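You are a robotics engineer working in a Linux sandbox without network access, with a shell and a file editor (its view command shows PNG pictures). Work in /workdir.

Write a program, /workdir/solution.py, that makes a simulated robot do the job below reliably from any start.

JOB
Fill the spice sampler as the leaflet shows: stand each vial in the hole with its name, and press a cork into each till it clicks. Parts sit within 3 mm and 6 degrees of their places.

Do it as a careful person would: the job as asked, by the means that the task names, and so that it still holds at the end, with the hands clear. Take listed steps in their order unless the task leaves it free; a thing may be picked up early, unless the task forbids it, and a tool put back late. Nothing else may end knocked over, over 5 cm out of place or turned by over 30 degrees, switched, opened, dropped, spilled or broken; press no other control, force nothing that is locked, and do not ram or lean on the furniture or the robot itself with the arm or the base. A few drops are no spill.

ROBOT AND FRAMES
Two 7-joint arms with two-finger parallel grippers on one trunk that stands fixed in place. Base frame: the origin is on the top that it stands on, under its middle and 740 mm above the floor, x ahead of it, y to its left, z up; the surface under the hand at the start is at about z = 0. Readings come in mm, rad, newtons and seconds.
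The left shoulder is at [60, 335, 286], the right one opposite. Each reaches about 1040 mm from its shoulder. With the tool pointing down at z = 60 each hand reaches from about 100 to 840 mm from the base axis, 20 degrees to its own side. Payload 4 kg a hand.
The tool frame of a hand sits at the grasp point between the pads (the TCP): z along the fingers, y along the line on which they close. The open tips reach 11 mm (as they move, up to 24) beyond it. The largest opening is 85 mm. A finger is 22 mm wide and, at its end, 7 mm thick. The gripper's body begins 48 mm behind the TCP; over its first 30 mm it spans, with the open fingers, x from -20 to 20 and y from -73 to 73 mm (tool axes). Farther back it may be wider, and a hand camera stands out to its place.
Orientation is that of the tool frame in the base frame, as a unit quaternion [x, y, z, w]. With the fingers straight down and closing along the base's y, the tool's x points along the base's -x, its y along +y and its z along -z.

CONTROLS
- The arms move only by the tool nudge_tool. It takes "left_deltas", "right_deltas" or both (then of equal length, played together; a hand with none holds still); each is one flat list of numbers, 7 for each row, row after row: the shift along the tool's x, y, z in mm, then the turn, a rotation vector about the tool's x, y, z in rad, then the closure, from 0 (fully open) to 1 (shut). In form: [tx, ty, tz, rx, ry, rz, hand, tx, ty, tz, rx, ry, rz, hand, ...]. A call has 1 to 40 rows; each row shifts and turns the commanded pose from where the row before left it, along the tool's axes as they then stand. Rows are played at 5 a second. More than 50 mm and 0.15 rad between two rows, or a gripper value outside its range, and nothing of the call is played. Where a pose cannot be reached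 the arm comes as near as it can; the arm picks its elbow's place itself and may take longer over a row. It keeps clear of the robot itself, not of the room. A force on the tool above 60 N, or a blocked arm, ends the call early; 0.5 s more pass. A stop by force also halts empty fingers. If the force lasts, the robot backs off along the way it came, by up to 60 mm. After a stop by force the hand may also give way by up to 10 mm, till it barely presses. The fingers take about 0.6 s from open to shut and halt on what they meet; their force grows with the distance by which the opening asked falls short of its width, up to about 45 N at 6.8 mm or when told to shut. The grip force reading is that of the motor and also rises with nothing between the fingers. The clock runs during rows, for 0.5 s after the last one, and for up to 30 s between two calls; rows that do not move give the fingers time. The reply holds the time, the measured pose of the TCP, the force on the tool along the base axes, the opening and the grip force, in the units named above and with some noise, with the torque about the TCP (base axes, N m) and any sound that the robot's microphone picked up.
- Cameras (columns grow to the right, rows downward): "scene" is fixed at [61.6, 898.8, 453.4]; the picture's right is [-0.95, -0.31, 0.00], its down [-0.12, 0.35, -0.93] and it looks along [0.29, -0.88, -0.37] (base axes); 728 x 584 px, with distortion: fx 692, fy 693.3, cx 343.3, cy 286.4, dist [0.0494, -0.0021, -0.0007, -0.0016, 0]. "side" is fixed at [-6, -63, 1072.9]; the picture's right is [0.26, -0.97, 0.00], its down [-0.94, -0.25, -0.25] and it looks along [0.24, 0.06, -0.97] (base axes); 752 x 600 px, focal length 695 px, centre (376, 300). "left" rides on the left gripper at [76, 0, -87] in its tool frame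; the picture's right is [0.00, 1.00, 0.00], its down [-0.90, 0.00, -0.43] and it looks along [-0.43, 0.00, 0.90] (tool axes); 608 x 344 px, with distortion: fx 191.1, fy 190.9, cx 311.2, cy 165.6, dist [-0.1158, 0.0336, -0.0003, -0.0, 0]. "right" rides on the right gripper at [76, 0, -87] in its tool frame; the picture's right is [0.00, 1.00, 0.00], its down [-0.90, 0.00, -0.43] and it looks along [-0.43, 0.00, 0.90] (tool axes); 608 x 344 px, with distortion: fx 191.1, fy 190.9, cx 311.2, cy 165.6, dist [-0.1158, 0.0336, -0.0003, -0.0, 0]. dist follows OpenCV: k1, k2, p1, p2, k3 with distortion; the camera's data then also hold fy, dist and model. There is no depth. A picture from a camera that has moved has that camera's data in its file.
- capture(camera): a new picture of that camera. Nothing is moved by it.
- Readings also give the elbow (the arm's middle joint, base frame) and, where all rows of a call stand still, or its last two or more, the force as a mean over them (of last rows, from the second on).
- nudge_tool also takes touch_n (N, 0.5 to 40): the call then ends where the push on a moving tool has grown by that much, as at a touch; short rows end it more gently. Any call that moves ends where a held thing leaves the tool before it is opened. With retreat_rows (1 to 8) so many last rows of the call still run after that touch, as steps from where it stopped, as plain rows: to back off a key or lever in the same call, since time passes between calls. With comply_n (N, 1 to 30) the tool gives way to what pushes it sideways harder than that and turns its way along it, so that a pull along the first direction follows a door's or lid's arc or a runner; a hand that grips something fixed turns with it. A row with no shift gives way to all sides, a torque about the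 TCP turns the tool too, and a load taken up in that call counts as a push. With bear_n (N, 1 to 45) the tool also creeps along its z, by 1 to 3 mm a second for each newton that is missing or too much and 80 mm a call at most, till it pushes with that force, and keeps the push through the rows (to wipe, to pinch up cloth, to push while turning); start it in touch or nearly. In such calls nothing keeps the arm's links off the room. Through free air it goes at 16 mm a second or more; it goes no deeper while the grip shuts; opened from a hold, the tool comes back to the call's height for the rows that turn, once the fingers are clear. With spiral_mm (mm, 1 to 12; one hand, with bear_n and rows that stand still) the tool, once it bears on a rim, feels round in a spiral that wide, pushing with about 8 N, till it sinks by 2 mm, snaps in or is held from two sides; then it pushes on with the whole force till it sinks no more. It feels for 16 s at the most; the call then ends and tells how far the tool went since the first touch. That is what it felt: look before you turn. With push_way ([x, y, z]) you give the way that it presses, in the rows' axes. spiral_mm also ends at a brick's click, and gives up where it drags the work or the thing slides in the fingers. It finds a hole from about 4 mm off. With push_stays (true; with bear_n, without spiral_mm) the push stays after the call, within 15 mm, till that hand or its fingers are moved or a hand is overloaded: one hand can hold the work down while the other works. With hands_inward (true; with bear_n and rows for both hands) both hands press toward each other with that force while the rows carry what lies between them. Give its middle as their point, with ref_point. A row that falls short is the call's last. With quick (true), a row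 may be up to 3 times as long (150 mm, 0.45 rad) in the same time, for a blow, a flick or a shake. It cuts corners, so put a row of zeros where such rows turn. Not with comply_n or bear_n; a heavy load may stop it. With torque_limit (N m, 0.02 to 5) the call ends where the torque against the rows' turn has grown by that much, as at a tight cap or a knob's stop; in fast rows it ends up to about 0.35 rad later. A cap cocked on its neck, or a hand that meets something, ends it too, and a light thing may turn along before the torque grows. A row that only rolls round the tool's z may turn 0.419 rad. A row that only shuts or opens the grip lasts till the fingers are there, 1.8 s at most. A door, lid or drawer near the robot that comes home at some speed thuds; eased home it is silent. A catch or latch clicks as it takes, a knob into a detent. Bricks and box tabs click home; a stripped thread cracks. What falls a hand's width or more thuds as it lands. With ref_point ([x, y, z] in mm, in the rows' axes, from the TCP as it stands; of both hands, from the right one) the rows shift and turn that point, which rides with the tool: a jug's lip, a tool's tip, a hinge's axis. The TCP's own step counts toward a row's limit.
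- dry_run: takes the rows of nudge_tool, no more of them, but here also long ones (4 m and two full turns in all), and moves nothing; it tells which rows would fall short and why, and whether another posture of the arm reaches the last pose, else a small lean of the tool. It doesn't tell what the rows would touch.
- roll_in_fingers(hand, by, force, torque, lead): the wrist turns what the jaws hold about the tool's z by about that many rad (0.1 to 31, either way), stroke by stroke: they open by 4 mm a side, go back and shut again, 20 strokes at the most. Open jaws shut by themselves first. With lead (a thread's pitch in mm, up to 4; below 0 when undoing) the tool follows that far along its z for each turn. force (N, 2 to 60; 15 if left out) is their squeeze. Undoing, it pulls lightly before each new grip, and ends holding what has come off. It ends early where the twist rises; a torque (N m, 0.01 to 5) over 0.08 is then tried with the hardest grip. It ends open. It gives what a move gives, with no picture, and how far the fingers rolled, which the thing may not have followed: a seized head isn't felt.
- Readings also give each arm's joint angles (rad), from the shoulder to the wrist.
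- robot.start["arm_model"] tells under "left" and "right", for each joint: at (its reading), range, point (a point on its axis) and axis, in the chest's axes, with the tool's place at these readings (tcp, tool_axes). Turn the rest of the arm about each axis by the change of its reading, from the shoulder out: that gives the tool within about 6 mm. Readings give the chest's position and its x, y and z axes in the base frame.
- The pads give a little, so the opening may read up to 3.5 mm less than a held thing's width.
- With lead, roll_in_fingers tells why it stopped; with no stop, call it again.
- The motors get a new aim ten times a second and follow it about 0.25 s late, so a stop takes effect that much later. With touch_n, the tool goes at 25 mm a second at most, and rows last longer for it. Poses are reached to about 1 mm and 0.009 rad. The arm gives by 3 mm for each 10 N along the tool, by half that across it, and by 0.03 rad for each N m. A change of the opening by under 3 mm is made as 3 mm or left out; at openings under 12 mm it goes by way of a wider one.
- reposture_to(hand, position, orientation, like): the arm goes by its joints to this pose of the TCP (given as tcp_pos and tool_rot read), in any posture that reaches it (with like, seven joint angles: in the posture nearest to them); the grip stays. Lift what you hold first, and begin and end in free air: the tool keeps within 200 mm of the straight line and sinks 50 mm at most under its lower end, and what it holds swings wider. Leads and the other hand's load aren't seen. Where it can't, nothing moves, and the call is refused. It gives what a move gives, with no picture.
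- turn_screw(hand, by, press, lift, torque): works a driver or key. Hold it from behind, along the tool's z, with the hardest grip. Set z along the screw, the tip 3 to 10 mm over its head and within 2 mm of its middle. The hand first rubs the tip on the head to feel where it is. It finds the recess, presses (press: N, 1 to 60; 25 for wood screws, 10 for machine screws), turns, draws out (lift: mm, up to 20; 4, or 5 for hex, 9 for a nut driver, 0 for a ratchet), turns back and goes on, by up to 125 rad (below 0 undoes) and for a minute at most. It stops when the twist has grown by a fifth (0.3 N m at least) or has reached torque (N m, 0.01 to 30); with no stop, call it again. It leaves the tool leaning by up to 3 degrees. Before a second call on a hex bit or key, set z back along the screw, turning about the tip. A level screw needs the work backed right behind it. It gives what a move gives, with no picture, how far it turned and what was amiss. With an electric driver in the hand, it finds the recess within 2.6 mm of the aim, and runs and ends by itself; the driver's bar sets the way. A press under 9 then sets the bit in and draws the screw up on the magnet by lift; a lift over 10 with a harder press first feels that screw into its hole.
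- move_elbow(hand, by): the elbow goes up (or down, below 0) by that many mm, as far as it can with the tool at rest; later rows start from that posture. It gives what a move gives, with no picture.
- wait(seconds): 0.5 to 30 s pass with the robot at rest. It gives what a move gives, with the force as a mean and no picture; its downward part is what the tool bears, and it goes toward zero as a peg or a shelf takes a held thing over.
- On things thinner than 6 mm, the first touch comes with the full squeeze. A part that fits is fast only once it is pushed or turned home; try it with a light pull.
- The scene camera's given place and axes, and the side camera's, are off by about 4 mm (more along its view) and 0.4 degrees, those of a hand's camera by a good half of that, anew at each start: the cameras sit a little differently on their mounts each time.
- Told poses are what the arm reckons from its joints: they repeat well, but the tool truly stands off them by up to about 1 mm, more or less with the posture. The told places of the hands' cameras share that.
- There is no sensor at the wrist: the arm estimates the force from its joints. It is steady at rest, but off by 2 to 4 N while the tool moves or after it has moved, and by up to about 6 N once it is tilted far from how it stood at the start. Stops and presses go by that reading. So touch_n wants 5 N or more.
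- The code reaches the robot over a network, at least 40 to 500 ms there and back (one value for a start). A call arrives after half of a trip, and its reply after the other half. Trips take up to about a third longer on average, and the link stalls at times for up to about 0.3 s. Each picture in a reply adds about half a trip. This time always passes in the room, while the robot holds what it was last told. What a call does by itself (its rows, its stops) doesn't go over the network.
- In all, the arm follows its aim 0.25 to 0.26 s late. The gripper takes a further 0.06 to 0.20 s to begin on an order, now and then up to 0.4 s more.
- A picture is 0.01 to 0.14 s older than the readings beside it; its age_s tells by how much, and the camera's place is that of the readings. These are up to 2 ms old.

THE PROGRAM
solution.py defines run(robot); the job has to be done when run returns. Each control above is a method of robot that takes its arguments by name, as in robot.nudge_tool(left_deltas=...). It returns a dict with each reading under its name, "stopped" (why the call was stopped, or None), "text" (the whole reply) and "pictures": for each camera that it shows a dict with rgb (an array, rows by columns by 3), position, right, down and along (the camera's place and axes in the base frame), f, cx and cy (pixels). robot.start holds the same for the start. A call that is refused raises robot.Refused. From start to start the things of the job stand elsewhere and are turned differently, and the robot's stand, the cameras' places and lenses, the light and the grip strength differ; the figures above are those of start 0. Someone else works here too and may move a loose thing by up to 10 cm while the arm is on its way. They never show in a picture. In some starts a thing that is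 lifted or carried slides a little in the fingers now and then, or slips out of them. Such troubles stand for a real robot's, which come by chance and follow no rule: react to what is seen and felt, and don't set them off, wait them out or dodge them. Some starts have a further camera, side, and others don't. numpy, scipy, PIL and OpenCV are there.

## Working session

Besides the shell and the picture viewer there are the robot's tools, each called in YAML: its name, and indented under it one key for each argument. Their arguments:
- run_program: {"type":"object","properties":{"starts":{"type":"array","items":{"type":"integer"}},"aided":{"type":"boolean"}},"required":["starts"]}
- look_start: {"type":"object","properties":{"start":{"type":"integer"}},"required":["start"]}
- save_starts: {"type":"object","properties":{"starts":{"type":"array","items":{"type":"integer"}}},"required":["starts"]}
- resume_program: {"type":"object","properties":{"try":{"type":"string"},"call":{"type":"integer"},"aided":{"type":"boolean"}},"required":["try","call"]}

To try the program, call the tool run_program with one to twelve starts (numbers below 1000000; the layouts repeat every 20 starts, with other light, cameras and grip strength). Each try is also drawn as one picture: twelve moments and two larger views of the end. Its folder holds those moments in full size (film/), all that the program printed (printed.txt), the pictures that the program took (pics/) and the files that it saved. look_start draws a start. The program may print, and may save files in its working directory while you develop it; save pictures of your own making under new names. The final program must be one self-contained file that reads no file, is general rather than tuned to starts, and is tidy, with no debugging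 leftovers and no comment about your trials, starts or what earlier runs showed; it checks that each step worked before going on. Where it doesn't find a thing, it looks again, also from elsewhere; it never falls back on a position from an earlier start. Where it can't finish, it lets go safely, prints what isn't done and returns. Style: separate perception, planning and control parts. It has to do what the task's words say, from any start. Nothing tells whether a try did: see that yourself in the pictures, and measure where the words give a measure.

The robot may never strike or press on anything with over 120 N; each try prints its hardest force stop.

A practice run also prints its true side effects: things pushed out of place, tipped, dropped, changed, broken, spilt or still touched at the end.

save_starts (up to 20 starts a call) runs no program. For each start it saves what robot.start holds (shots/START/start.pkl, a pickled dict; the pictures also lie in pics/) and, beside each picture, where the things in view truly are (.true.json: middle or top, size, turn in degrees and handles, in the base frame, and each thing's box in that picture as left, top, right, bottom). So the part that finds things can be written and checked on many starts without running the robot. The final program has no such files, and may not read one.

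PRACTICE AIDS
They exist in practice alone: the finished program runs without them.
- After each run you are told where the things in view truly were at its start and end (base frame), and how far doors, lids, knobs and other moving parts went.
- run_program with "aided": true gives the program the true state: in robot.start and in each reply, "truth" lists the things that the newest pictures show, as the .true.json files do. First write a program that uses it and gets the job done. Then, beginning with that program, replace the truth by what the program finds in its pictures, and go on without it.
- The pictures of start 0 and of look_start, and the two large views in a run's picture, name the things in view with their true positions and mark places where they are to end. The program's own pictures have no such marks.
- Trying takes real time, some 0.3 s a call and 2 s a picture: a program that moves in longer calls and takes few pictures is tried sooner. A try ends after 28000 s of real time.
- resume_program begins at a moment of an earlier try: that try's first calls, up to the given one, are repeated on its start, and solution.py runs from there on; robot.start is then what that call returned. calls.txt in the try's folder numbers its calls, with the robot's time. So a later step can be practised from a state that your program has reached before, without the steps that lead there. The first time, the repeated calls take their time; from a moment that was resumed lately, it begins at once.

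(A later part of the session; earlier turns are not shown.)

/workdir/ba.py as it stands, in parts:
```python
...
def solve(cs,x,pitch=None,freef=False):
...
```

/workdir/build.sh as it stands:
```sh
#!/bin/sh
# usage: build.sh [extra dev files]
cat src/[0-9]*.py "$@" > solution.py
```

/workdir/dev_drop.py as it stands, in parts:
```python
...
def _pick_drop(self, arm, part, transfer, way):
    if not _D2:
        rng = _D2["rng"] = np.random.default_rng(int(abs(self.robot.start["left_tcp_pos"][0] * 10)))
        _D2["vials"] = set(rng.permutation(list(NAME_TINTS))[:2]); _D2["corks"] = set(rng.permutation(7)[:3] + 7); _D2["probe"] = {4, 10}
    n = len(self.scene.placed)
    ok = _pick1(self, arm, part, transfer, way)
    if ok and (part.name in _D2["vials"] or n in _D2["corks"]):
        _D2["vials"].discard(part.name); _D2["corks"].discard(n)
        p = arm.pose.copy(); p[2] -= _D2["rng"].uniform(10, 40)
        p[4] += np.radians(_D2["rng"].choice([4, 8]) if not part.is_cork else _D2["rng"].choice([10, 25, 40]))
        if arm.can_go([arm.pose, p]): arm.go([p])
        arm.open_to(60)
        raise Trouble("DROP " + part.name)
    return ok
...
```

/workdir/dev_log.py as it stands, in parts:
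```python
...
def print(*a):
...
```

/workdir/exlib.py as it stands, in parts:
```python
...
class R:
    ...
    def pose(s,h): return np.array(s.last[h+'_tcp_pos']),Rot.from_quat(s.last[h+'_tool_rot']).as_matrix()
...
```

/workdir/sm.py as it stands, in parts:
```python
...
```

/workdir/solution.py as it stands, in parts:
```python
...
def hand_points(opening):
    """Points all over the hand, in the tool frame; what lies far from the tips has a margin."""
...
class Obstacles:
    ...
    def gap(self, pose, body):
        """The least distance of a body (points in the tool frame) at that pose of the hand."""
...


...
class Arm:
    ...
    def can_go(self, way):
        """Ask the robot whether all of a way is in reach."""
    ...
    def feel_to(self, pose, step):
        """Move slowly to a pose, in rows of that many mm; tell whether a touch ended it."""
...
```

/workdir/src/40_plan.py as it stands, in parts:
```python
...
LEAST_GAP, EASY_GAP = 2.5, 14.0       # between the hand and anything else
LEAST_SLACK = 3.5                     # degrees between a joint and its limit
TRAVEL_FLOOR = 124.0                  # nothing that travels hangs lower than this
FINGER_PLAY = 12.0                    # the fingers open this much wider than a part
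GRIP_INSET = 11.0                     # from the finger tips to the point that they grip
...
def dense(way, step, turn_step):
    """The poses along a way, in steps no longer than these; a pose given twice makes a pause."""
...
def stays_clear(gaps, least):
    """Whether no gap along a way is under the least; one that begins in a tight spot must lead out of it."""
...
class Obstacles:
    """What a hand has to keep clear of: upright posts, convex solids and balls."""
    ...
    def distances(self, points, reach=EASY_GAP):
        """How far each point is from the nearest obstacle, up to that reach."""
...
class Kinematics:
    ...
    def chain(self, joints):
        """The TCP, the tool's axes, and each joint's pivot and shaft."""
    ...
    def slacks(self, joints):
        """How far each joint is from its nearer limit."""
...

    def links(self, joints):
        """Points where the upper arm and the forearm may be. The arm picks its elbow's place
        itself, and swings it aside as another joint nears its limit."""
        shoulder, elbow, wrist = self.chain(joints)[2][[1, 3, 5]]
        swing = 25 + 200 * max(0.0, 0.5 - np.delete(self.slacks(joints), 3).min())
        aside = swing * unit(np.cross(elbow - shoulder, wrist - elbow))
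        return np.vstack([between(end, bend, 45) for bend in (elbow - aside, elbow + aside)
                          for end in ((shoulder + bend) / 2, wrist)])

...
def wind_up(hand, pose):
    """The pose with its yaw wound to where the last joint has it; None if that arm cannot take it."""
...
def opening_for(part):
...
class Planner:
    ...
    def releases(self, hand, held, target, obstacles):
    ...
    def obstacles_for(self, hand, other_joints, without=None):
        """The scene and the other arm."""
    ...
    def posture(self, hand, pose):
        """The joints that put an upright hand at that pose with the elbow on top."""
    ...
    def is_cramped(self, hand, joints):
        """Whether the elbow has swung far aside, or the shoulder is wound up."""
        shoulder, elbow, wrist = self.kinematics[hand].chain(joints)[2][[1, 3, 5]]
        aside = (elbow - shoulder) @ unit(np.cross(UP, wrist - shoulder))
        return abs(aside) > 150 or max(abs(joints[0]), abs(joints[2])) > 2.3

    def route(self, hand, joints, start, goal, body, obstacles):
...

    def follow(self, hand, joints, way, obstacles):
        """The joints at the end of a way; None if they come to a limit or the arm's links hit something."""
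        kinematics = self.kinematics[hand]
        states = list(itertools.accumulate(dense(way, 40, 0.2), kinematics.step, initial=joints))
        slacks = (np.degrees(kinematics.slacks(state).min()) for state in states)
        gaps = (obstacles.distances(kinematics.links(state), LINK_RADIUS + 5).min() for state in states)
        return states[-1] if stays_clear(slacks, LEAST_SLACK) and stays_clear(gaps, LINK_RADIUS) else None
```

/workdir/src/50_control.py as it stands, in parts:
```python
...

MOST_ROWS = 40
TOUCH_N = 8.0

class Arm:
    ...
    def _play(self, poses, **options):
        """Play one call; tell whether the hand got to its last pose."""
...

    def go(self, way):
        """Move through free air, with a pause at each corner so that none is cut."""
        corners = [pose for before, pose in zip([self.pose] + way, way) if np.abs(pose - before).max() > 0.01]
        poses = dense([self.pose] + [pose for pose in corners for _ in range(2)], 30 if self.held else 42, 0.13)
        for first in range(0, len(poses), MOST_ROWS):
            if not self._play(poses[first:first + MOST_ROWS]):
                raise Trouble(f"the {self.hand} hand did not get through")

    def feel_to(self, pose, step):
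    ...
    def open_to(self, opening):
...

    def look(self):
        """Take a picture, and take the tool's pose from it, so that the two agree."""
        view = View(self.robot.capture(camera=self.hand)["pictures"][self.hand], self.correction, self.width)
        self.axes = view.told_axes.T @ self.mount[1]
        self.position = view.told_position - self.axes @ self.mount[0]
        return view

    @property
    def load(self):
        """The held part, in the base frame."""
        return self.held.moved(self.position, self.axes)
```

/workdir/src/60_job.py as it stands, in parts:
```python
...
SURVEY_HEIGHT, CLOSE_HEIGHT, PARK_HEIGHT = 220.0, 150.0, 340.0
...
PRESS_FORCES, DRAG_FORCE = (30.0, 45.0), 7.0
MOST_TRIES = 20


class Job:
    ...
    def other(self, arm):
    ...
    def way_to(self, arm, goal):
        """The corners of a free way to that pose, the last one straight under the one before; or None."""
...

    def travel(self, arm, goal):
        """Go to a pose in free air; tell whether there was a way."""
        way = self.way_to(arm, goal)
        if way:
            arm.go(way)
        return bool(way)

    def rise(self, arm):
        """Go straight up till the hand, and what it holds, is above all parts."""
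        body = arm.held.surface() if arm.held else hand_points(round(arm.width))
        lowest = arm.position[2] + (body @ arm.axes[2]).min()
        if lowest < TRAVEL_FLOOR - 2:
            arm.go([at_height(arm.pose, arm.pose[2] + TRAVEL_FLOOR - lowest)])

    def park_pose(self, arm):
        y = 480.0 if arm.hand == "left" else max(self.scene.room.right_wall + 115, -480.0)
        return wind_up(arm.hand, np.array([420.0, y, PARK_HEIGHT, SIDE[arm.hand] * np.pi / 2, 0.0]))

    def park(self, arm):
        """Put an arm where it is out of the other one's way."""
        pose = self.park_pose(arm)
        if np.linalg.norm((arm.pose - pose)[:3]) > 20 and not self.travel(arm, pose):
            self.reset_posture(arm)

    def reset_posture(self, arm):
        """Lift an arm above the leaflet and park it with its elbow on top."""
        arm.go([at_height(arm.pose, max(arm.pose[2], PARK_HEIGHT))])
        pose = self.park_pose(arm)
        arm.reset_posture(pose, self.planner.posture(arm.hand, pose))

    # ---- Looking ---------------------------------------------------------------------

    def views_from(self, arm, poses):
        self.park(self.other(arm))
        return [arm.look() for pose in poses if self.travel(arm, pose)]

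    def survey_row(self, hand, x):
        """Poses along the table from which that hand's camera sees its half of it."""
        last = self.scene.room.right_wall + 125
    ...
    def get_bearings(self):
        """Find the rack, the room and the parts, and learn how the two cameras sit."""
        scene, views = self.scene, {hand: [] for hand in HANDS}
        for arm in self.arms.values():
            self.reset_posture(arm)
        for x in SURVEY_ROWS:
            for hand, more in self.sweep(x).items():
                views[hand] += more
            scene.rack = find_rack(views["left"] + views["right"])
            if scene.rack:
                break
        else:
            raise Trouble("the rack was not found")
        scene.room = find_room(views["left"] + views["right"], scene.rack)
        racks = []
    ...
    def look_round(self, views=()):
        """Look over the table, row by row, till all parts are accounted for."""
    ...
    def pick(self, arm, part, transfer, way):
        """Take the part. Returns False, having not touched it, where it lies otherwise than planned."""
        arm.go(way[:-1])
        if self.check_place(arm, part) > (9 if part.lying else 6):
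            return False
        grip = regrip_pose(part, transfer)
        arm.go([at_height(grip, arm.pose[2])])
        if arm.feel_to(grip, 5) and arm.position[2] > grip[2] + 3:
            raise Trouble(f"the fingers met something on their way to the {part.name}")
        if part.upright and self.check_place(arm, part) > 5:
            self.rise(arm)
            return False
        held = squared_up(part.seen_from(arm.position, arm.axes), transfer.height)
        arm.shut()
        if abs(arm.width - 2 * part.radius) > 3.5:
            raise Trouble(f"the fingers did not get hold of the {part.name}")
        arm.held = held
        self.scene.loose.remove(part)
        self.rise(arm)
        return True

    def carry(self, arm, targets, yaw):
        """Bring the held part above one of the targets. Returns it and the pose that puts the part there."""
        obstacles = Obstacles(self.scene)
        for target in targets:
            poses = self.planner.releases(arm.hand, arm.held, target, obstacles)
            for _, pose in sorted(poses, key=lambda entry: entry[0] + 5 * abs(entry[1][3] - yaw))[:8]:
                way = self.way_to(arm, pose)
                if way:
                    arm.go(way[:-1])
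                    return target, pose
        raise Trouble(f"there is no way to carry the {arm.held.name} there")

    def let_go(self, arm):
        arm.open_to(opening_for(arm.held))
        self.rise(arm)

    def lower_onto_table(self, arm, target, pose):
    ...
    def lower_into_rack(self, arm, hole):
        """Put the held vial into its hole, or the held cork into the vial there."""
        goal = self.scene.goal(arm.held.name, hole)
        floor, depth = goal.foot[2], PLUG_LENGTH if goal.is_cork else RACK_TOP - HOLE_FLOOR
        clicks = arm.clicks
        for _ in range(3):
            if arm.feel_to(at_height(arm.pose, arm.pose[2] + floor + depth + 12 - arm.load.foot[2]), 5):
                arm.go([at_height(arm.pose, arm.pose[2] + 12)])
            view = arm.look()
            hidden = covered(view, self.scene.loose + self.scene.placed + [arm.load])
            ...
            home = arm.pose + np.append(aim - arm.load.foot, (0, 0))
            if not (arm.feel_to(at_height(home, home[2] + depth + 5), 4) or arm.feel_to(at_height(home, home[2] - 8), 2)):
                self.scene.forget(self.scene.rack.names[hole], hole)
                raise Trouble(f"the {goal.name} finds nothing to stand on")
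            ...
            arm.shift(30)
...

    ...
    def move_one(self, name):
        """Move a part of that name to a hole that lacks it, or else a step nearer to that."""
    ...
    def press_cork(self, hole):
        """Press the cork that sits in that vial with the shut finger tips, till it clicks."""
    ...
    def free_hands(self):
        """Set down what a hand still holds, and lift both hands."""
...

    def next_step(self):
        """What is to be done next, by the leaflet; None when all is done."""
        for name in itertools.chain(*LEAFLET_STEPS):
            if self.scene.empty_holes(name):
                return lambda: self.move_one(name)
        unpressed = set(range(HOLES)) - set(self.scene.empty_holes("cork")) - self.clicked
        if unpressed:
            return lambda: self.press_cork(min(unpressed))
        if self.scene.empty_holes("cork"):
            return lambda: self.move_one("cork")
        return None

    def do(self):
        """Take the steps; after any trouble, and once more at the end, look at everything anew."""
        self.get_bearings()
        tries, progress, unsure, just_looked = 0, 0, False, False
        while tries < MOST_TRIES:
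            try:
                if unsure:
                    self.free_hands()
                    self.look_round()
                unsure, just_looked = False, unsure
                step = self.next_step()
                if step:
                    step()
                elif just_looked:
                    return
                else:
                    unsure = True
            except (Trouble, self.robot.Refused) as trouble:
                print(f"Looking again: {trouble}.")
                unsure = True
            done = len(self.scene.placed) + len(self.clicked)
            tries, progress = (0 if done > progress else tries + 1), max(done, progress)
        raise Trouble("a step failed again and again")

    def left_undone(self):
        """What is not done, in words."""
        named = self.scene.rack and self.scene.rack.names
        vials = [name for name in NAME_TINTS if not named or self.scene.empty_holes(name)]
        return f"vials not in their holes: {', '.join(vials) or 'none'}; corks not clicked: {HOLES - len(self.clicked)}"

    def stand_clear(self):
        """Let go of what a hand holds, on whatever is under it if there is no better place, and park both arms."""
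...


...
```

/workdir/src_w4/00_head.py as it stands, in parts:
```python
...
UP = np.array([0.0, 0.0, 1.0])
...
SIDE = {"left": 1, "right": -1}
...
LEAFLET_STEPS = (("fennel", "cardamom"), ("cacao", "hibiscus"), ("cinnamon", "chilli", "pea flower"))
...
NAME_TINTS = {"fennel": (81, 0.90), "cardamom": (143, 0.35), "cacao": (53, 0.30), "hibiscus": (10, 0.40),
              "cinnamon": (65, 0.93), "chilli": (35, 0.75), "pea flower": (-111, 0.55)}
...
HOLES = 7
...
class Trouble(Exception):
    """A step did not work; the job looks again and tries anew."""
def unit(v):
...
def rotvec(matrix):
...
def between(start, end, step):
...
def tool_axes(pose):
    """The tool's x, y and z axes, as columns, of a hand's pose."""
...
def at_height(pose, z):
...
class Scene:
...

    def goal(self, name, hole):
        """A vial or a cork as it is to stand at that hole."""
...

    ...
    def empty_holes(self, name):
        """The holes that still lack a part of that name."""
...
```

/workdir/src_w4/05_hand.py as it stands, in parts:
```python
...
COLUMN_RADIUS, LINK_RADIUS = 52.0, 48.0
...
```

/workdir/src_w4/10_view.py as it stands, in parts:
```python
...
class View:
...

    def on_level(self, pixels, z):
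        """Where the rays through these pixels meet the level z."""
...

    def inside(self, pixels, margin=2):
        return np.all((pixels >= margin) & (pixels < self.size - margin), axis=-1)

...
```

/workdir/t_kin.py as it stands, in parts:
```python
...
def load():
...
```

```bash
cd /workdir && export OMP_NUM_THREADS=1; cat > t_kin2.py <<'E'
from t_kin import *
import itertools
D=load(); R=[d for d in D if 'q0' in d]
segs=[list(g) for k,g in itertools.groupby(R,key=lambda d:(d['n'],d['seg']))]
def step(K,q,pose,w,n=2,lam=1e-5,rw=1.0):
    for _ in range(n):
        tcp,ax,P,A=K.chain(q); J=np.vstack([np.cross(A,tcp-P).T/1000,rw*A.T])*w
        e=np.append((pose[:3]-tcp)/1000,rw*S.rotvec(S.tool_axes(pose)@ax.T))
        q=q+w*(J.T@np.linalg.solve(J@J.T+lam*np.eye(6),e))
    return q
def errs(sub=1,w=np.ones(7),**k):
    E=[]
    for s in segs:
        K=s[0]['K']; q=np.array(s[0]['q0']); e=[]; prev=None
        for d in s:
            p=np.array(d['pose'])
            for pp in ([p] if prev is None else np.linspace(prev,p,sub+1)[1:]): q=step(K,q,pp,w,**k)
            prev=p; e.append(np.linalg.norm(K.chain(q)[2][3]-K.chain(np.array(d['q1']))[2][3]))
        E.append(max(e))
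    return np.array(E)
if __name__=='__main__':
    print(len(segs))
    for kw in (dict(),dict(sub=2),dict(sub=4),dict(sub=2,lam=1e-3,n=6),dict(sub=2,lam=1e-2,n=20,rw=.3)):
        E=errs(**kw); print(kw,np.percentile(E,[50,75,90,95,100]))
    E=errs(sub=2)
    for i in np.argsort(-E)[:14]:
        s=segs[i]; Q=np.array([d['q1'] for d in s]); K=s[0]['K']
        el=np.array([d['e'] for d in s]); pole=S.between(*S.MAST_POLE,20)
        print('%3.0f'%E[i],'n',len(s),'min|j2| %.2f min|j6| %.2f slack %.2f j4 %.2f'%(np.abs(Q[:,1]).min(),np.abs(Q[:,5]).min(),min(np.delete(K.slacks(q),3).min() for q in Q),Q[:,3].max()),'pole %.0f'%np.linalg.norm(el[:,None]-pole,axis=-1).min(),np.array(s[0]['q0']),Q[-1])
E
python3 t_kin2.py
```

```text
107
{} [  5.34  11.27  42.82  62.09 232.22]
{'sub': 2} [  5.03   9.91  39.84  64.08 226.29]
{'sub': 4} [  4.96  10.18  39.    64.11 223.79]
{'sub': 2, 'lam': 0.001, 'n': 6} [  5.04   9.32  39.69  64.17 223.24]
{'sub': 2, 'lam': 0.01, 'n': 20, 'rw': 0.3} [  5.04  10.17  38.35  63.03 213.21]
226 n 19 min|j2| 0.28 min|j6| 1.00 slack 0.47 j4 2.44 pole 107 [ 0.9   0.15  2.06  2.26 -0.16  0.95 -0.74] [ 1.7   0.89  1.02  1.09 -0.72  1.5  -0.56]
122 n 11 min|j2| 0.01 min|j6| 0.70 slack 0.78 j4 2.41 pole 282 [-0.53  0.42 -0.72  2.33 -0.79  0.75  2.35] [-1.28 -0.23 -1.54  2.12 -0.26  1.04  0.6 ]
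 74 n 31 min|j2| 0.23 min|j6| 0.22 slack 0.89 j4 2.18 pole 99 [ 1.92  0.79  0.89  1.62  0.25  0.94 -1.7 ] [ 0.33  0.68 -1.34  1.93  0.75  1.15  1.56]
 71 n 22 min|j2| 0.07 min|j6| 0.46 slack 0.64 j4 2.41 pole 376 [ 0.49  0.67 -0.09  1.61 -0.58  1.39 -0.72] [-0.53  0.42 -0.72  2.33 -0.79  0.75  2.35]
 66 n 7 min|j2| 0.19 min|j6| 0.69 slack 1.02 j4 2.43 pole 341 [ 1.26  0.39 -0.54  2.42  0.99  1.15  0.29] [-0.07  0.49 -0.95  1.96  0.5   0.94  2.04]
 65 n 13 min|j2| 0.46 min|j6| 0.61 slack 1.02 j4 1.84 pole 82 [ 1.27  0.59  0.34  1.47 -0.2   1.11  0.19] [ 1.92  0.79  0.89  1.62  0.25  0.94 -1.7 ]
 62 n 19 min|j2| 0.73 min|j6| 1.24 slack 0.62 j4 2.00 pole 81 [ 1.7   0.89  1.02  1.09 -0.72  1.5  -0.56] [ 1.54  0.87  1.58  2.   -0.39  1.42 -1.85]
 60 n 13 min|j2| 0.20 min|j6| 0.91 slack 0.39 j4 2.05 pole 357 [-0.35  0.49  0.24  1.67 -0.35  1.49  2.77] [ 0.91  0.68  0.72  1.66 -0.13  1.38  0.71]
 54 n 15 min|j2| 0.23 min|j6| 0.85 slack 0.21 j4 2.08 pole 226 [ 1.55  0.59 -0.07  1.77  0.31  1.53 -2.89] [ 0.5   0.69 -0.72  1.68  0.03  1.25 -0.92]
 50 n 14 min|j2| 0.09 min|j6| 0.76 slack 0.39 j4 2.31 pole 403 [-0.45  0.41 -0.03  2.26 -0.61  1.14  2.76] [0.58 0.58 0.41 1.98 0.45 1.13 0.68]
 49 n 19 min|j2| 0.00 min|j6| 0.71 slack 0.66 j4 2.15 pole 296 [-0.35  0.19  0.06  1.54 -0.01  1.41  1.98] [ 1.17  0.59 -0.06  1.62  0.55  1.21 -2.26]
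 34 n 13 min|j2| 0.24 min|j6| 0.83 slack 0.51 j4 2.12 pole 216 [ 0.06  0.57  0.23  1.94 -0.8   1.28  2.62] [1.58 0.54 0.63 2.11 0.45 1.02 0.79]
 33 n 11 min|j2| 0.01 min|j6| 1.21 slack 0.57 j4 2.11 pole 337 [-0.41  0.19 -0.01  1.53  0.    1.42  1.97] [ 0.98  0.67 -0.38  1.86  0.33  1.47 -0.05]
 31 n 6 min|j2| 0.08 min|j6| 0.80 slack 0.42 j4 2.40 pole 326 [-0.9   0.   -0.7   2.39 -0.01  0.75  1.11] [-0.6  -0.13  0.56  2.25  0.08  1.01  2.63]
```

```bash
cd /workdir && for d in 21 23 29 34; do echo == $d; grep -E "^(PICK|REFIT|Looking|DRAG)" runs/013_start$d/log.txt | grep -B2 -A2 "cork is not where" | sed -E 's/ q \[.*//; s/array//; s/  +/ /g' | cut -c1-170; done
```

```text
== 21
REFIT n148 cork 1 from [195.2 175.2 12.5] [0.0, 0.0, 1.0] to (([195.2, 175.5, 12.5]), [0.0, 0.0, 1.0], 0.5)
REFIT n149 cork 1 from [195.2 175.5 12.5] [0.0, 0.0, 1.0] to None
Looking again: the cork is not where it was.
REFIT n161 cork 3 from [139.5 112.8 12.5] [0.0, 0.0, 1.0] to (([139.8, 112.8, 12.5]), [0.0, 0.0, 1.0], 0.59)
REFIT n164 cork 3 from [374.5 102.5 15.1] [-0.06, 0.95, 0.31] to (([374. , 102. , 15.1]), [-0.03, 0.95, 0.31], 0.49)
--
REFIT n168 cork 1 from [332. 115. 12.5] [0.0, 0.0, 1.0] to (([331.5, 115. , 12.5]), [0.0, 0.0, 1.0], 0.41)
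REFIT n169 cork 1 from [331.5 115. 12.5] [0.0, 0.0, 1.0] to None
Looking again: the cork is not where it was.
REFIT n181 cork 3 from [374.5 102.5 15.1] [-0.04, 0.95, 0.31] to (([374.2, 101.8, 15.1]), [-0.03, 0.95, 0.31], 0.49)
PICK cork [331.8 115. 0. ] [0.0, 0.0, 1.0] left grip [180. 0.] release [135. 0.] to [284.6 253.8 83. ]
== 23
REFIT n120 cork 1 from [240.2 -29.8 12.5] [0.0, 0.0, 1.0] to (([240. , -30.5, 12.5]), [0.0, 0.0, 1.0], 0.48)
REFIT n121 cork 1 from [240. -30.5 12.5] [0.0, 0.0, 1.0] to None
Looking again: the cork is not where it was.
REFIT n134 cork 3 from [ 344.2 -365.2 12.5] [0.0, 0.0, 1.0] to (([ 344.5, -364.8, 12.5]), [0.0, 0.0, 1.0], 0.6)
REFIT n137 cork 3 from [233.5 61.2 12.5] [0.0, 0.0, 1.0] to (([233.2, 61. , 12.5]), [0.0, 0.0, 1.0], 0.58)
== 29
REFIT n189 cork 1 from [ 419.2 -402.8 12.5] [0.0, 0.0, 1.0] to (([ 418.8, -403. , 12.5]), [0.0, 0.0, 1.0], 0.55)
REFIT n190 cork 1 from [ 418.8 -403. 12.5] [0.0, 0.0, 1.0] to None
Looking again: the cork is not where it was.
REFIT n203 cork 3 from [ 482. -387.2 12.5] [0.0, 0.0, 1.0] to (([ 481.5, -387.8, 12.5]), [0.0, 0.0, 1.0], 0.64)
REFIT n206 cork 3 from [425.8 -42.8 15.1] [-0.14, 0.94, 0.31] to (([426.8, -43.8, 15.1]), [-0.13, 0.94, 0.31], 0.56)
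== 34
REFIT n140 cork 1 from [311. 60. 12.5] [0.0, 0.0, 1.0] to (([311.8, 60.5, 12.5]), [0.0, 0.0, 1.0], 0.48)
REFIT n141 cork 1 from [311.8 60.5 12.5] [0.0, 0.0, 1.0] to None
Looking again: the cork is not where it was.
REFIT n154 cork 3 from [401. 76.2 12.5] [0.0, 0.0, 1.0] to (([401. , 77.2, 12.5]), [0.0, 0.0, 1.0], 0.57)
REFIT n157 cork 3 from [287.5 -50. 15.1] [-0.15, 0.94, 0.31] to (([287. , -50.2, 15.1]), [-0.17, 0.94, 0.31], 0.42)
```

```bash
cd /workdir && for d in 22 23 31; do echo == $d; grep -E "^(DRAG\?)|press<drag" runs/013_start$d/log.txt | sed -E 's/  +/ /g; s/ e\[[^]]*\]//' | cut -c1-110 | head -22; done; python3 sm.py runs/013_start*
```

```text
== 22
DRAG? cork [455.2 10.9 16. ] [0.0, 1.0, 0.0]
 t=582 n87 l press<drag_clear [431.6 10.1 55.4] w0.0 F[1.3, 1.4, 6.8] 
DRAG? cork [443.5 10.4 16. ] [-0.01, 1.0, 0.0]
 t=609 n90 l press<drag_clear [420.5 10.4 55.5] w0.0 F[1.1, 0.1, 7.6] 
DRAG? cork [421.5 10.6 16. ] [0.0, 1.0, 0.0]
 t=637 n93 l press<drag_clear [398.4 9.7 55.5] w0.0 F[1.2, 2.3, 7.4] 
DRAG? cork [406.2 10.4 16. ] [-0.03, 1.0, 0.0]
 t=664 n96 l press<drag_clear [382.4 10.6 55.5] w0.0 F[0.8, 0.0, 8.3] 
DRAG? cork [393.2 3.5 16. ] [-0.01, 1.0, 0.0]
 t=1042 n150 l press<drag_clear [416.1 0.3 55.5] w0.0 F[-0.7, -1.1, 7.9] stops so far: 1
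DRAG? cork [406. 4.5 15.1] [0.07, 0.95, 0.31]
 t=1071 n153 l press<drag_clear [429.2 1.2 56.4] w0.0 F[-1.6, 0.8, 8.1] stops so far: 1
== 23
DRAG? chilli [442.3 -40.2 15. ] [0.01, 1.0, 0.0]
 t=659 n84 l press<drag_clear [418.9 -40.3 53.5] w0.0 F[0.6, 1.6, 7.6] 
DRAG? chilli [430.1 -40.2 15. ] [0.01, 1.0, 0.0]
 t=701 n87 l press<drag_clear [406.7 -39.2 53.3] w0.0 F[0.9, 0.3, 6.6] 
DRAG? chilli [415.3 -40.5 15. ] [0.01, 1.0, 0.0]
 t=744 n90 l press<drag_clear [392.1 -40.1 53.4] w0.0 F[0.9, 1.2, 6.1] 
DRAG? chilli [401.3 -40.3 15. ] [0.01, 1.0, 0.0]
 t=786 n93 l press<drag_clear [376.9 -39.9 53.6] w0.0 F[0.7, 1.2, 8.2] 
DRAG? chilli [387.3 -40.5 15. ] [0.0, 1.0, 0.0]
 t=837 n96 r press<drag_clear [406.5 -49.1 53.8] w0.0 F[-0.3, 4.1, 8.0] 
DRAG? chilli [396.5 -54.7 15. ] [0.01, 1.0, 0.0]
 t=871 n99 r press<drag_clear [421.5 -55. 53.5] w0.0 F[-2.4, -0.2, 7.3] 
DRAG? chilli [410.2 -54.7 15. ] [0.01, 1.0, 0.0]
 t=906 n102 r press<drag_clear [434.1 -54.2 53.4] w0.0 F[-1.2, -0.6, 8.3] 
== 31
013_start21 picks 34 spirals 1 presses 9 inspects 32 none 2 minscore [(0.18, 'chilli'), (0.21, 'cork')] maxmove [1.8 4.6 5.1] resets 6
013_start22 picks 23 spirals 0 presses 12 inspects 17 none 0 minscore [(0.23, 'fennel'), (0.29, 'cinnamon')] maxmove [1.6 1.7 2.9] resets 2
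013_start23 picks 29 spirals 0 presses 11 inspects 24 none 1 minscore [(0.25, 'fennel'), (0.31, 'cardamom')] maxmove [1.8 2.  2.7] resets 4
013_start29 picks 33 spirals 0 presses 11 inspects 37 none 1 minscore [(0.15, 'cinnamon'), (0.23, 'cork')] maxmove [2.1 2.3 2.7] resets 3
013_start31 picks 22 spirals 0 presses 11 inspects 9 none 0 minscore [(0.25, 'cork'), (0.26, 'cork')] maxmove [2.2 2.2 4. ] resets 4
013_start33 picks 25 spirals 0 presses 9 inspects 25 none 3 minscore [(0.28, 'cork'), (0.31, 'cardamom')] maxmove [1.9 2.3 2.4] resets 4
013_start34 picks 31 spirals 0 presses 11 inspects 31 none 1 minscore [(0.24, 'chilli'), (0.24, 'fennel')] maxmove [2.1 2.3 3.2] resets 3
013_start35 picks 7 spirals 0 presses 0 inspects 81 none 19 minscore [(0.26, 'cardamom'), (0.32, 'cardamom')] maxmove [0.6 0.8 2. ] resets 66
```

```bash
cd /workdir && python3 - <<'E'
def sub(path, old, new):
    s = open(path).read()
    assert s.count(old) == 1, (path, old, s.count(old))
    open(path, "w").write(s.replace(old, new))
P = "src/40_plan.py"
sub(P, '''LEAST_SLACK = 3.5                     # degrees between a joint and its limit
''', '''LEAST_SLACK = 3.5                     # degrees between a joint and its limit
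EASY_SWING, WIDEST_SWING = 130.0, 220.0    # of the elbow, aside from the top
''')
sub(P, '''    def links(self, joints):
''', '''    def swing(self, joints):
        """How far the elbow is aside from the upright plane through the shoulder and the wrist."""
        shoulder, elbow, wrist = self.chain(joints)[2][[1, 3, 5]]
        return abs((elbow - shoulder) @ unit(np.cross(UP, wrist - shoulder)))

    def links(self, joints):
''')
sub(P, '''        swing = 25 + 200 * max(0.0, 0.5 - np.delete(self.slacks(joints), 3).min())
        aside = swing * unit(np.cross(elbow - shoulder, wrist - elbow))
''', '''        doubt = 25 + 200 * max(0.0, 0.5 - np.delete(self.slacks(joints), 3).min())
        aside = doubt * unit(np.cross(elbow - shoulder, wrist - elbow))
''')
sub(P, '''        shoulder, elbow, wrist = self.kinematics[hand].chain(joints)[2][[1, 3, 5]]
        aside = (elbow - shoulder) @ unit(np.cross(UP, wrist - shoulder))
        return abs(aside) > 150 or max(abs(joints[0]), abs(joints[2])) > 2.3
''', '''        return self.kinematics[hand].swing(joints) > EASY_SWING or max(abs(joints[0]), abs(joints[2])) > 2.0
''')
s = open(P).read()
a = s.index("    def follow(self")
s = s[:a] + '''    def follow(self, hand, joints, way, obstacles, leeway=0.0):
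        """The joints at the end of a way; None if they come to a limit, the elbow swings far or the links
        come near something. A way that is already begun is given so many mm of leeway."""
        kinematics = self.kinematics[hand]
        states = list(itertools.accumulate(dense(way, 40, 0.2), kinematics.step, initial=joints))
        slacks = (np.degrees(kinematics.slacks(state).min()) for state in states)
        swings = (WIDEST_SWING - kinematics.swing(state) for state in states)
        gaps = (obstacles.distances(kinematics.links(state), LINK_RADIUS + 5).min() for state in states)
        limits = ((slacks, LEAST_SLACK - leeway), (swings, -4 * leeway), (gaps, LINK_RADIUS - leeway))
        return states[-1] if all(stays_clear(*limit) for limit in limits) else None
'''
open(P, "w").write(s)

C = "src/50_control.py"
sub(C, '''MOST_ROWS = 40
''', '''MOST_ROWS, STRETCH_ROWS = 40, 9
''')
sub(C, '''    def go(self, way):
        """Move through free air, with a pause at each corner so that none is cut."""
''', '''    def go(self, way, is_clear=lambda rest: True):
        """Move through free air, with a pause at each corner so that none is cut. It goes
        in stretches, and asks after each whether the rest is clear from the posture it is in."""
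''')
sub(C, '''        for first in range(0, len(poses), MOST_ROWS):
            if not self._play(poses[first:first + MOST_ROWS]):
                raise Trouble(f"the {self.hand} hand did not get through")
''', '''        while poses:
            stretch, poses = poses[:STRETCH_ROWS], poses[STRETCH_ROWS:]
            if not self._play(stretch):
                raise Trouble(f"the {self.hand} hand did not get through")
            if not is_clear([self.pose] + poses):
                raise Trouble(f"the {self.hand} elbow is in the way")
''')

J = "src/60_job.py"
s = open(J).read()
a = s.index("    def travel(self"); b = s.index("    def rise(self")
s = s[:a] + '''    def go(self, arm, way, beyond=()):
        """Go along a way, as long as the arm's links are clear for it and for the poses beyond it."""
        obstacles = self.planner.obstacles_for(arm.hand, self.other(arm).joints)
        arm.go(way, lambda rest: self.planner.follow(
            arm.hand, arm.joints, [*rest, *beyond], obstacles, leeway=12.0) is not None)

    def travel(self, arm, goal):
        """Go to a pose in free air; tell whether there was a way."""
        self.ease(arm)
        way = self.way_to(arm, goal)
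        if way:
            self.go(arm, way)
        return bool(way)

''' + s[b:]
a = s.index("    def park_pose(self"); b = s.index("    # ---- Looking")
s = s[:a] + '''    def park(self, arm):
        """Put an arm where it is out of the other one's way."""
        y = 480.0 if arm.hand == "left" else max(self.scene.room.right_wall + 115, -480.0)
        pose = np.array([420.0, y, PARK_HEIGHT, SIDE[arm.hand] * np.pi / 2, 0.0])
        if np.linalg.norm((arm.pose - pose)[:3]) > 20 and not self.travel(arm, pose):
            self.reset_posture(arm)
            self.travel(arm, pose)

    def reset_posture(self, arm):
        """Lift an arm above the leaflet and bring it into the open, with its elbow on top."""
        arm.go([at_height(arm.pose, max(arm.pose[2], PARK_HEIGHT))])
        side = SIDE[arm.hand]
        pose = wind_up(arm.hand, np.array([360.0, 240.0 * side, PARK_HEIGHT, side * np.pi / 2, 0.0]))
        arm.reset_posture(pose, self.planner.posture(arm.hand, pose))

    def ease(self, arm):
        if self.planner.is_cramped(arm.hand, arm.joints):
            self.reset_posture(arm)

''' + s[b:]
a = s.index("    def carry(self"); b = s.index("    def let_go")
s = s[:a] + '''    def carry(self, arm, targets, yaw):
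        """Bring the held part above one of the targets. Returns it and the pose that puts the part there."""
        obstacles = Obstacles(self.scene)
        for from_new_posture in (False, True):
            if from_new_posture:
                self.reset_posture(arm)
            for target in targets:
                poses = self.planner.releases(arm.hand, arm.held, target, obstacles)
                for _, pose in sorted(poses, key=lambda entry: entry[0] + 5 * abs(entry[1][3] - yaw))[:8]:
                    way = self.way_to(arm, pose)
                    if way:
                        self.go(arm, way[:-1], beyond=way[-1:])
                        return target, pose
        raise Trouble(f"there is no way to carry the {arm.held.name} there")

''' + s[b:]
open(J, "w").write(s)
sub(J, '''        arm.go(way[:-1])
        if self.check_place''', '''        self.go(arm, way[:-1], beyond=way[-1:])
        if self.check_place''')
sub(J, '''        for arm in self.arms.values():
            if self.planner.is_cramped(arm.hand, arm.joints):
                self.reset_posture(arm)
        holes =''', '''        holes =''')
sub(J, '''            self.park(self.other(arm))
            arm.open_to(opening_for(part))
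''', '''            self.park(self.other(arm))
            self.ease(arm)
            arm.open_to(opening_for(part))
''')
sub(J, '''        tries, progress, unsure, just_looked = 0, 0, False, False
        while tries < MOST_TRIES:
''', '''        tries, troubles, progress, unsure, just_looked = 0, Counter(), 0, False, False
        while tries < MOST_TRIES and max(troubles.values(), default=0) < MOST_REPEATS:
''')
sub(J, '''                unsure = True
            done = len(self.scene.placed) + len(self.clicked)
            tries, progress = (0 if done > progress else tries + 1), max(done, progress)
''', '''                troubles[str(trouble)] += 1
                unsure = True
            tries += 1
            if len(self.scene.placed) + len(self.clicked) > progress:
                tries, troubles, progress = 0, Counter(), len(self.scene.placed) + len(self.clicked)
''')
sub(J, "MOST_TRIES = 20\n", "MOST_TRIES, MOST_REPEATS = 24, 5       # without a step forward; of one and the same trouble\n")
sub("src/00_head.py", "import itertools\n", "import itertools\nfrom collections import Counter\n")
E
sh build.sh; export OMP_NUM_THREADS=1; (timeout 500 python3 fake.py 0.15 200 0 1 2 3 4 5 6 7 8 9 > a.txt 2>&1 &) ; timeout 500 python3 fake.py 0.15 200 10 11 12 13 14 15 16 17 18 19 > b.txt 2>&1; sleep 30; cat a.txt b.txt | uniq -c | cut -c1-250
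```

```text
      1 0 placed 14 picks 19 drops 2 resets 4 sim 653 cpu 12 drags 0 
      1 1 placed 14 picks 22 drops 3 resets 4 sim 939 cpu 23 drags 6 
      1 2 placed 14 picks 17 drops 2 resets 2 sim 575 cpu 7 drags 0 
      1 3 placed 14 picks 31 drops 9 resets 6 sim 1254 cpu 24 drags 2 
      1 4 placed 14 picks 15 drops 1 resets 3 sim 500 cpu 6 drags 0 
      1 5 placed 14 picks 14 drops 0 resets 3 sim 455 cpu 5 drags 0 
      1 6 placed 14 picks 14 drops 0 resets 2 sim 426 cpu 5 drags 0 
      1 7 placed 14 picks 18 drops 2 resets 3 sim 606 cpu 7 drags 0 
      1 8 placed 14 picks 17 drops 1 resets 3 sim 594 cpu 11 drags 0 
      1 9 placed 14 picks 19 drops 3 resets 4 sim 678 cpu 10 drags 0 
      1 10 placed 14 picks 14 drops 0 resets 3 sim 434 cpu 5 drags 0 
      1 11 placed 14 picks 20 drops 2 resets 3 sim 678 cpu 9 drags 0 
      1 12 placed 14 picks 26 drops 4 resets 6 sim 1136 cpu 32 drags 8 
      1 13 placed 14 picks 14 drops 0 resets 2 sim 428 cpu 4 drags 0 
      1 14 placed 14 picks 19 drops 2 resets 3 sim 673 cpu 7 drags 0 
      1 15 placed 14 picks 15 drops 1 resets 4 sim 516 cpu 7 drags 0 
      1 16 placed 14 picks 18 drops 2 resets 4 sim 619 cpu 8 drags 0 
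      1 17 placed 14 picks 18 drops 2 resets 3 sim 574 cpu 6 drags 0 
      1 18 placed 14 picks 16 drops 2 resets 3 sim 545 cpu 7 drags 0 
      1 19 placed 14 picks 21 drops 4 resets 3 sim 885 cpu 27 drags 5 
```

```bash
cd /workdir && python3 - <<'E'
def sub(path, old, new):
    s = open(path).read()
    assert s.count(old) == 1, (path, old, s.count(old))
    open(path, "w").write(s.replace(old, new))
J = "src/60_job.py"
sub(J, '''        """Lift an arm above the leaflet and bring it into the open, with its elbow on top."""
        arm.go([at_height(arm.pose, max(arm.pose[2], PARK_HEIGHT))])
''', '''        """Lift a hand as high as it goes and bring it into the open, with the elbow on top."""
        lifts = [at_height(arm.pose, max(arm.pose[2], z)) for z in np.linspace(PARK_HEIGHT, SURVEY_HEIGHT, 3)]
        arm.go([next((lift for lift in lifts if arm.can_go([arm.pose, lift])), lifts[-1])])
''')
sub(J, '''            if not (arm.feel_to(at_height(home, home[2] + depth + 5), 4) or arm.feel_to(at_height(home, home[2] - 8), 2)):
''', '''            over, under = at_height(home, home[2] + depth + 5), at_height(home, home[2] - 8)
            if not (arm.feel_to(over, 4) or arm.feel_to(under, 2)):
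''')
sub("dev_drop.py", "if arm.can_go([arm.pose, p]): arm.go([p])", "if wind_up(arm.hand, p) is not None and self.planner.follow(arm.hand, arm.joints, [arm.pose, p], Obstacles(self.scene)) is not None and Obstacles(self.scene).gap(p, hand_points(60)) > 5 and arm.can_go([arm.pose, p]): arm.go([p])")
E
sh build.sh; awk 'length>120 {print FILENAME": "FNR": "length}' solution.py; python3 - <<'E'
import ast,re,collections
src=open('/workdir/solution.py').read(); t=ast.parse(src)
names=set()
for n in ast.walk(t):
    if isinstance(n,(ast.FunctionDef,ast.ClassDef)): names.add(n.name)
    if isinstance(n,(ast.Import,ast.ImportFrom)): names|={a.asname or a.name for a in n.names}
for n in t.body:
    if isinstance(n,ast.Assign):
        for x in ast.walk(n.targets[0]):
            if isinstance(x,ast.Name): names.add(x.id)
print([n for n in names if len(re.findall(r'\b'+re.escape(n)+r'\b',src))<2])
for f in ast.walk(t):
    if isinstance(f,ast.FunctionDef):
        st={x.id for x in ast.walk(f) if isinstance(x,ast.Name) and isinstance(x.ctx,ast.Store)}|{a.arg for a in f.args.args}
        ld={x.id for x in ast.walk(f) if isinstance(x,ast.Name) and isinstance(x.ctx,ast.Load)}
        if st-ld-{'_','self'}: print(f.name,st-ld-{'_','self'})
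print(re.findall(r'\n\n\n\n+',src).__len__(), len(src.splitlines()))
E
sed -n '/def lower_into_rack/,/def transfer_first/p' solution.py
```

```text
['on_level']
1 1852
    def lower_into_rack(self, arm, hole):
        """Put the held vial into its hole, or the held cork into the vial there."""
        goal = self.scene.goal(arm.held.name, hole)
        floor, depth = goal.foot[2], PLUG_LENGTH if goal.is_cork else RACK_TOP - HOLE_FLOOR
        clicks = arm.clicks
        for _ in range(3):
            if arm.feel_to(at_height(arm.pose, arm.pose[2] + floor + depth + 12 - arm.load.foot[2]), 5):
                arm.go([at_height(arm.pose, arm.pose[2] + 12)])
            view = arm.look()
            hidden = covered(view, self.scene.loose + self.scene.placed + [arm.load])
            aim = refit_rack(view, self.scene.rack, hidden).hole(hole, floor)
            home = arm.pose + np.append(aim - arm.load.foot, (0, 0))
            over, under = at_height(home, home[2] + depth + 5), at_height(home, home[2] - 8)
            if not (arm.feel_to(over, 4) or arm.feel_to(under, 2)):
                self.scene.forget(self.scene.rack.names[hole], hole)
                raise Trouble(f"the {goal.name} finds nothing to stand on")
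            if arm.load.foot[2] > floor + depth / 2:
                arm.press(12, spiral_mm=4)
            if arm.load.foot[2] < floor + depth / 2:
                self.scene.placed.append(goal)
                if goal.is_cork and arm.clicks > clicks:
                    self.clicked.add(hole)
                return self.let_go(arm)
            arm.shift(30)
        raise Trouble(f"the {goal.name} does not go in")

    def transfer_first(self, choices, holes):
```

```bash
cd /workdir && python3 - <<'E'
def sub(path, old, new):
    s = open(path).read()
    assert s.count(old) == 1, (path, old, s.count(old))
    open(path, "w").write(s.replace(old, new))
V = "src/10_view.py"
s = open(V).read(); a = s.index("    def on_level"); b = s.index("    def inside"); open(V, "w").write(s[:a] + s[b:])
J = "src/60_job.py"
s = open(J).read()
a = s.index("    def next_step"); b = s.index("    def stand_clear")
s = s[:a] + '''    def next_step(self):
        """What is to be done next, by the leaflet; None when all is done."""
        if not self.scene.is_known:
            return self.get_bearings
        for name in itertools.chain(*LEAFLET_STEPS):
            if self.scene.empty_holes(name):
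                return lambda: self.move_one(name)
        unpressed = set(range(HOLES)) - set(self.scene.empty_holes("cork")) - self.clicked
        if unpressed:
            return lambda: self.press_cork(min(unpressed))
        if self.scene.empty_holes("cork"):
            return lambda: self.move_one("cork")
        return None

    def look_again(self):
        self.free_hands()
        if self.scene.is_known:
            self.look_round()

    def do(self):
        """Take the steps in their order; after any trouble, look at everything anew."""
        tries, troubles, progress = 0, Counter(), 0
        step = self.next_step()
        while step:
            if tries == MOST_TRIES or MOST_REPEATS in troubles.values():
                raise Trouble("a step failed again and again")
            try:
                step()
                step = self.next_step()
            except (Trouble, self.robot.Refused) as trouble:
                print(f"Looking again: {trouble}.")
                troubles[str(trouble)] += 1
                step = self.look_again
            tries += 1
            if len(self.scene.placed) + len(self.clicked) > progress:
                tries, troubles, progress = 0, Counter(), len(self.scene.placed) + len(self.clicked)

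    def left_undone(self):
        """What is not done, in words."""
        vials = [name for name in NAME_TINTS if not self.scene.is_known or self.scene.empty_holes(name)]
        return f"vials not in their holes: {', '.join(vials) or 'none'}; corks not clicked: {HOLES - len(self.clicked)}"

''' + s[b:]
s = s.replace("MOST_TRIES, MOST_REPEATS = 24, 5 ", "MOST_TRIES, MOST_REPEATS = 32, 5 ")
open(J, "w").write(s)
sub("src/00_head.py", '''    def goal(self, name, hole):''', '''    @property
    def is_known(self):
        """Whether the rack has been found and its labels read."""
        return bool(self.rack and self.rack.names)

    def goal(self, name, hole):''')
s = open("src/50_control.py").read(); open("src/50_control.py", "w").write(s.rstrip("\n") + "\n")
E
sh build.sh; python3 - <<'E'
import re
s=open('/workdir/solution.py').read()
for m in re.finditer(r'(\n+)# (====|----)',s):
    if len(m.group(1)) not in (1,3): print(len(m.group(1)), s[m.end():m.end()+30].split('\n')[0], s[:m.start()].count('\n'))
print(len(re.findall(r'\n\n\n\n+',s)))
E
export OMP_NUM_THREADS=1; timeout 300 python3 fake.py 0.1 300 1 8 15 | cut -c1-200; sh build.sh dev_log.py dev_drop.py && python3 -c "import solution"
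```

```text
2  The room -------------------- 539
2 ============================== 857
2 ============================== 1287
0
1 placed 14 picks 15 drops 1 resets 2 sim 467 cpu 5 drags 0 
8 placed 14 picks 17 drops 1 resets 3 sim 587 cpu 10 drags 2 
15 placed 14 picks 14 drops 0 resets 4 sim 451 cpu 7 drags 0 
```

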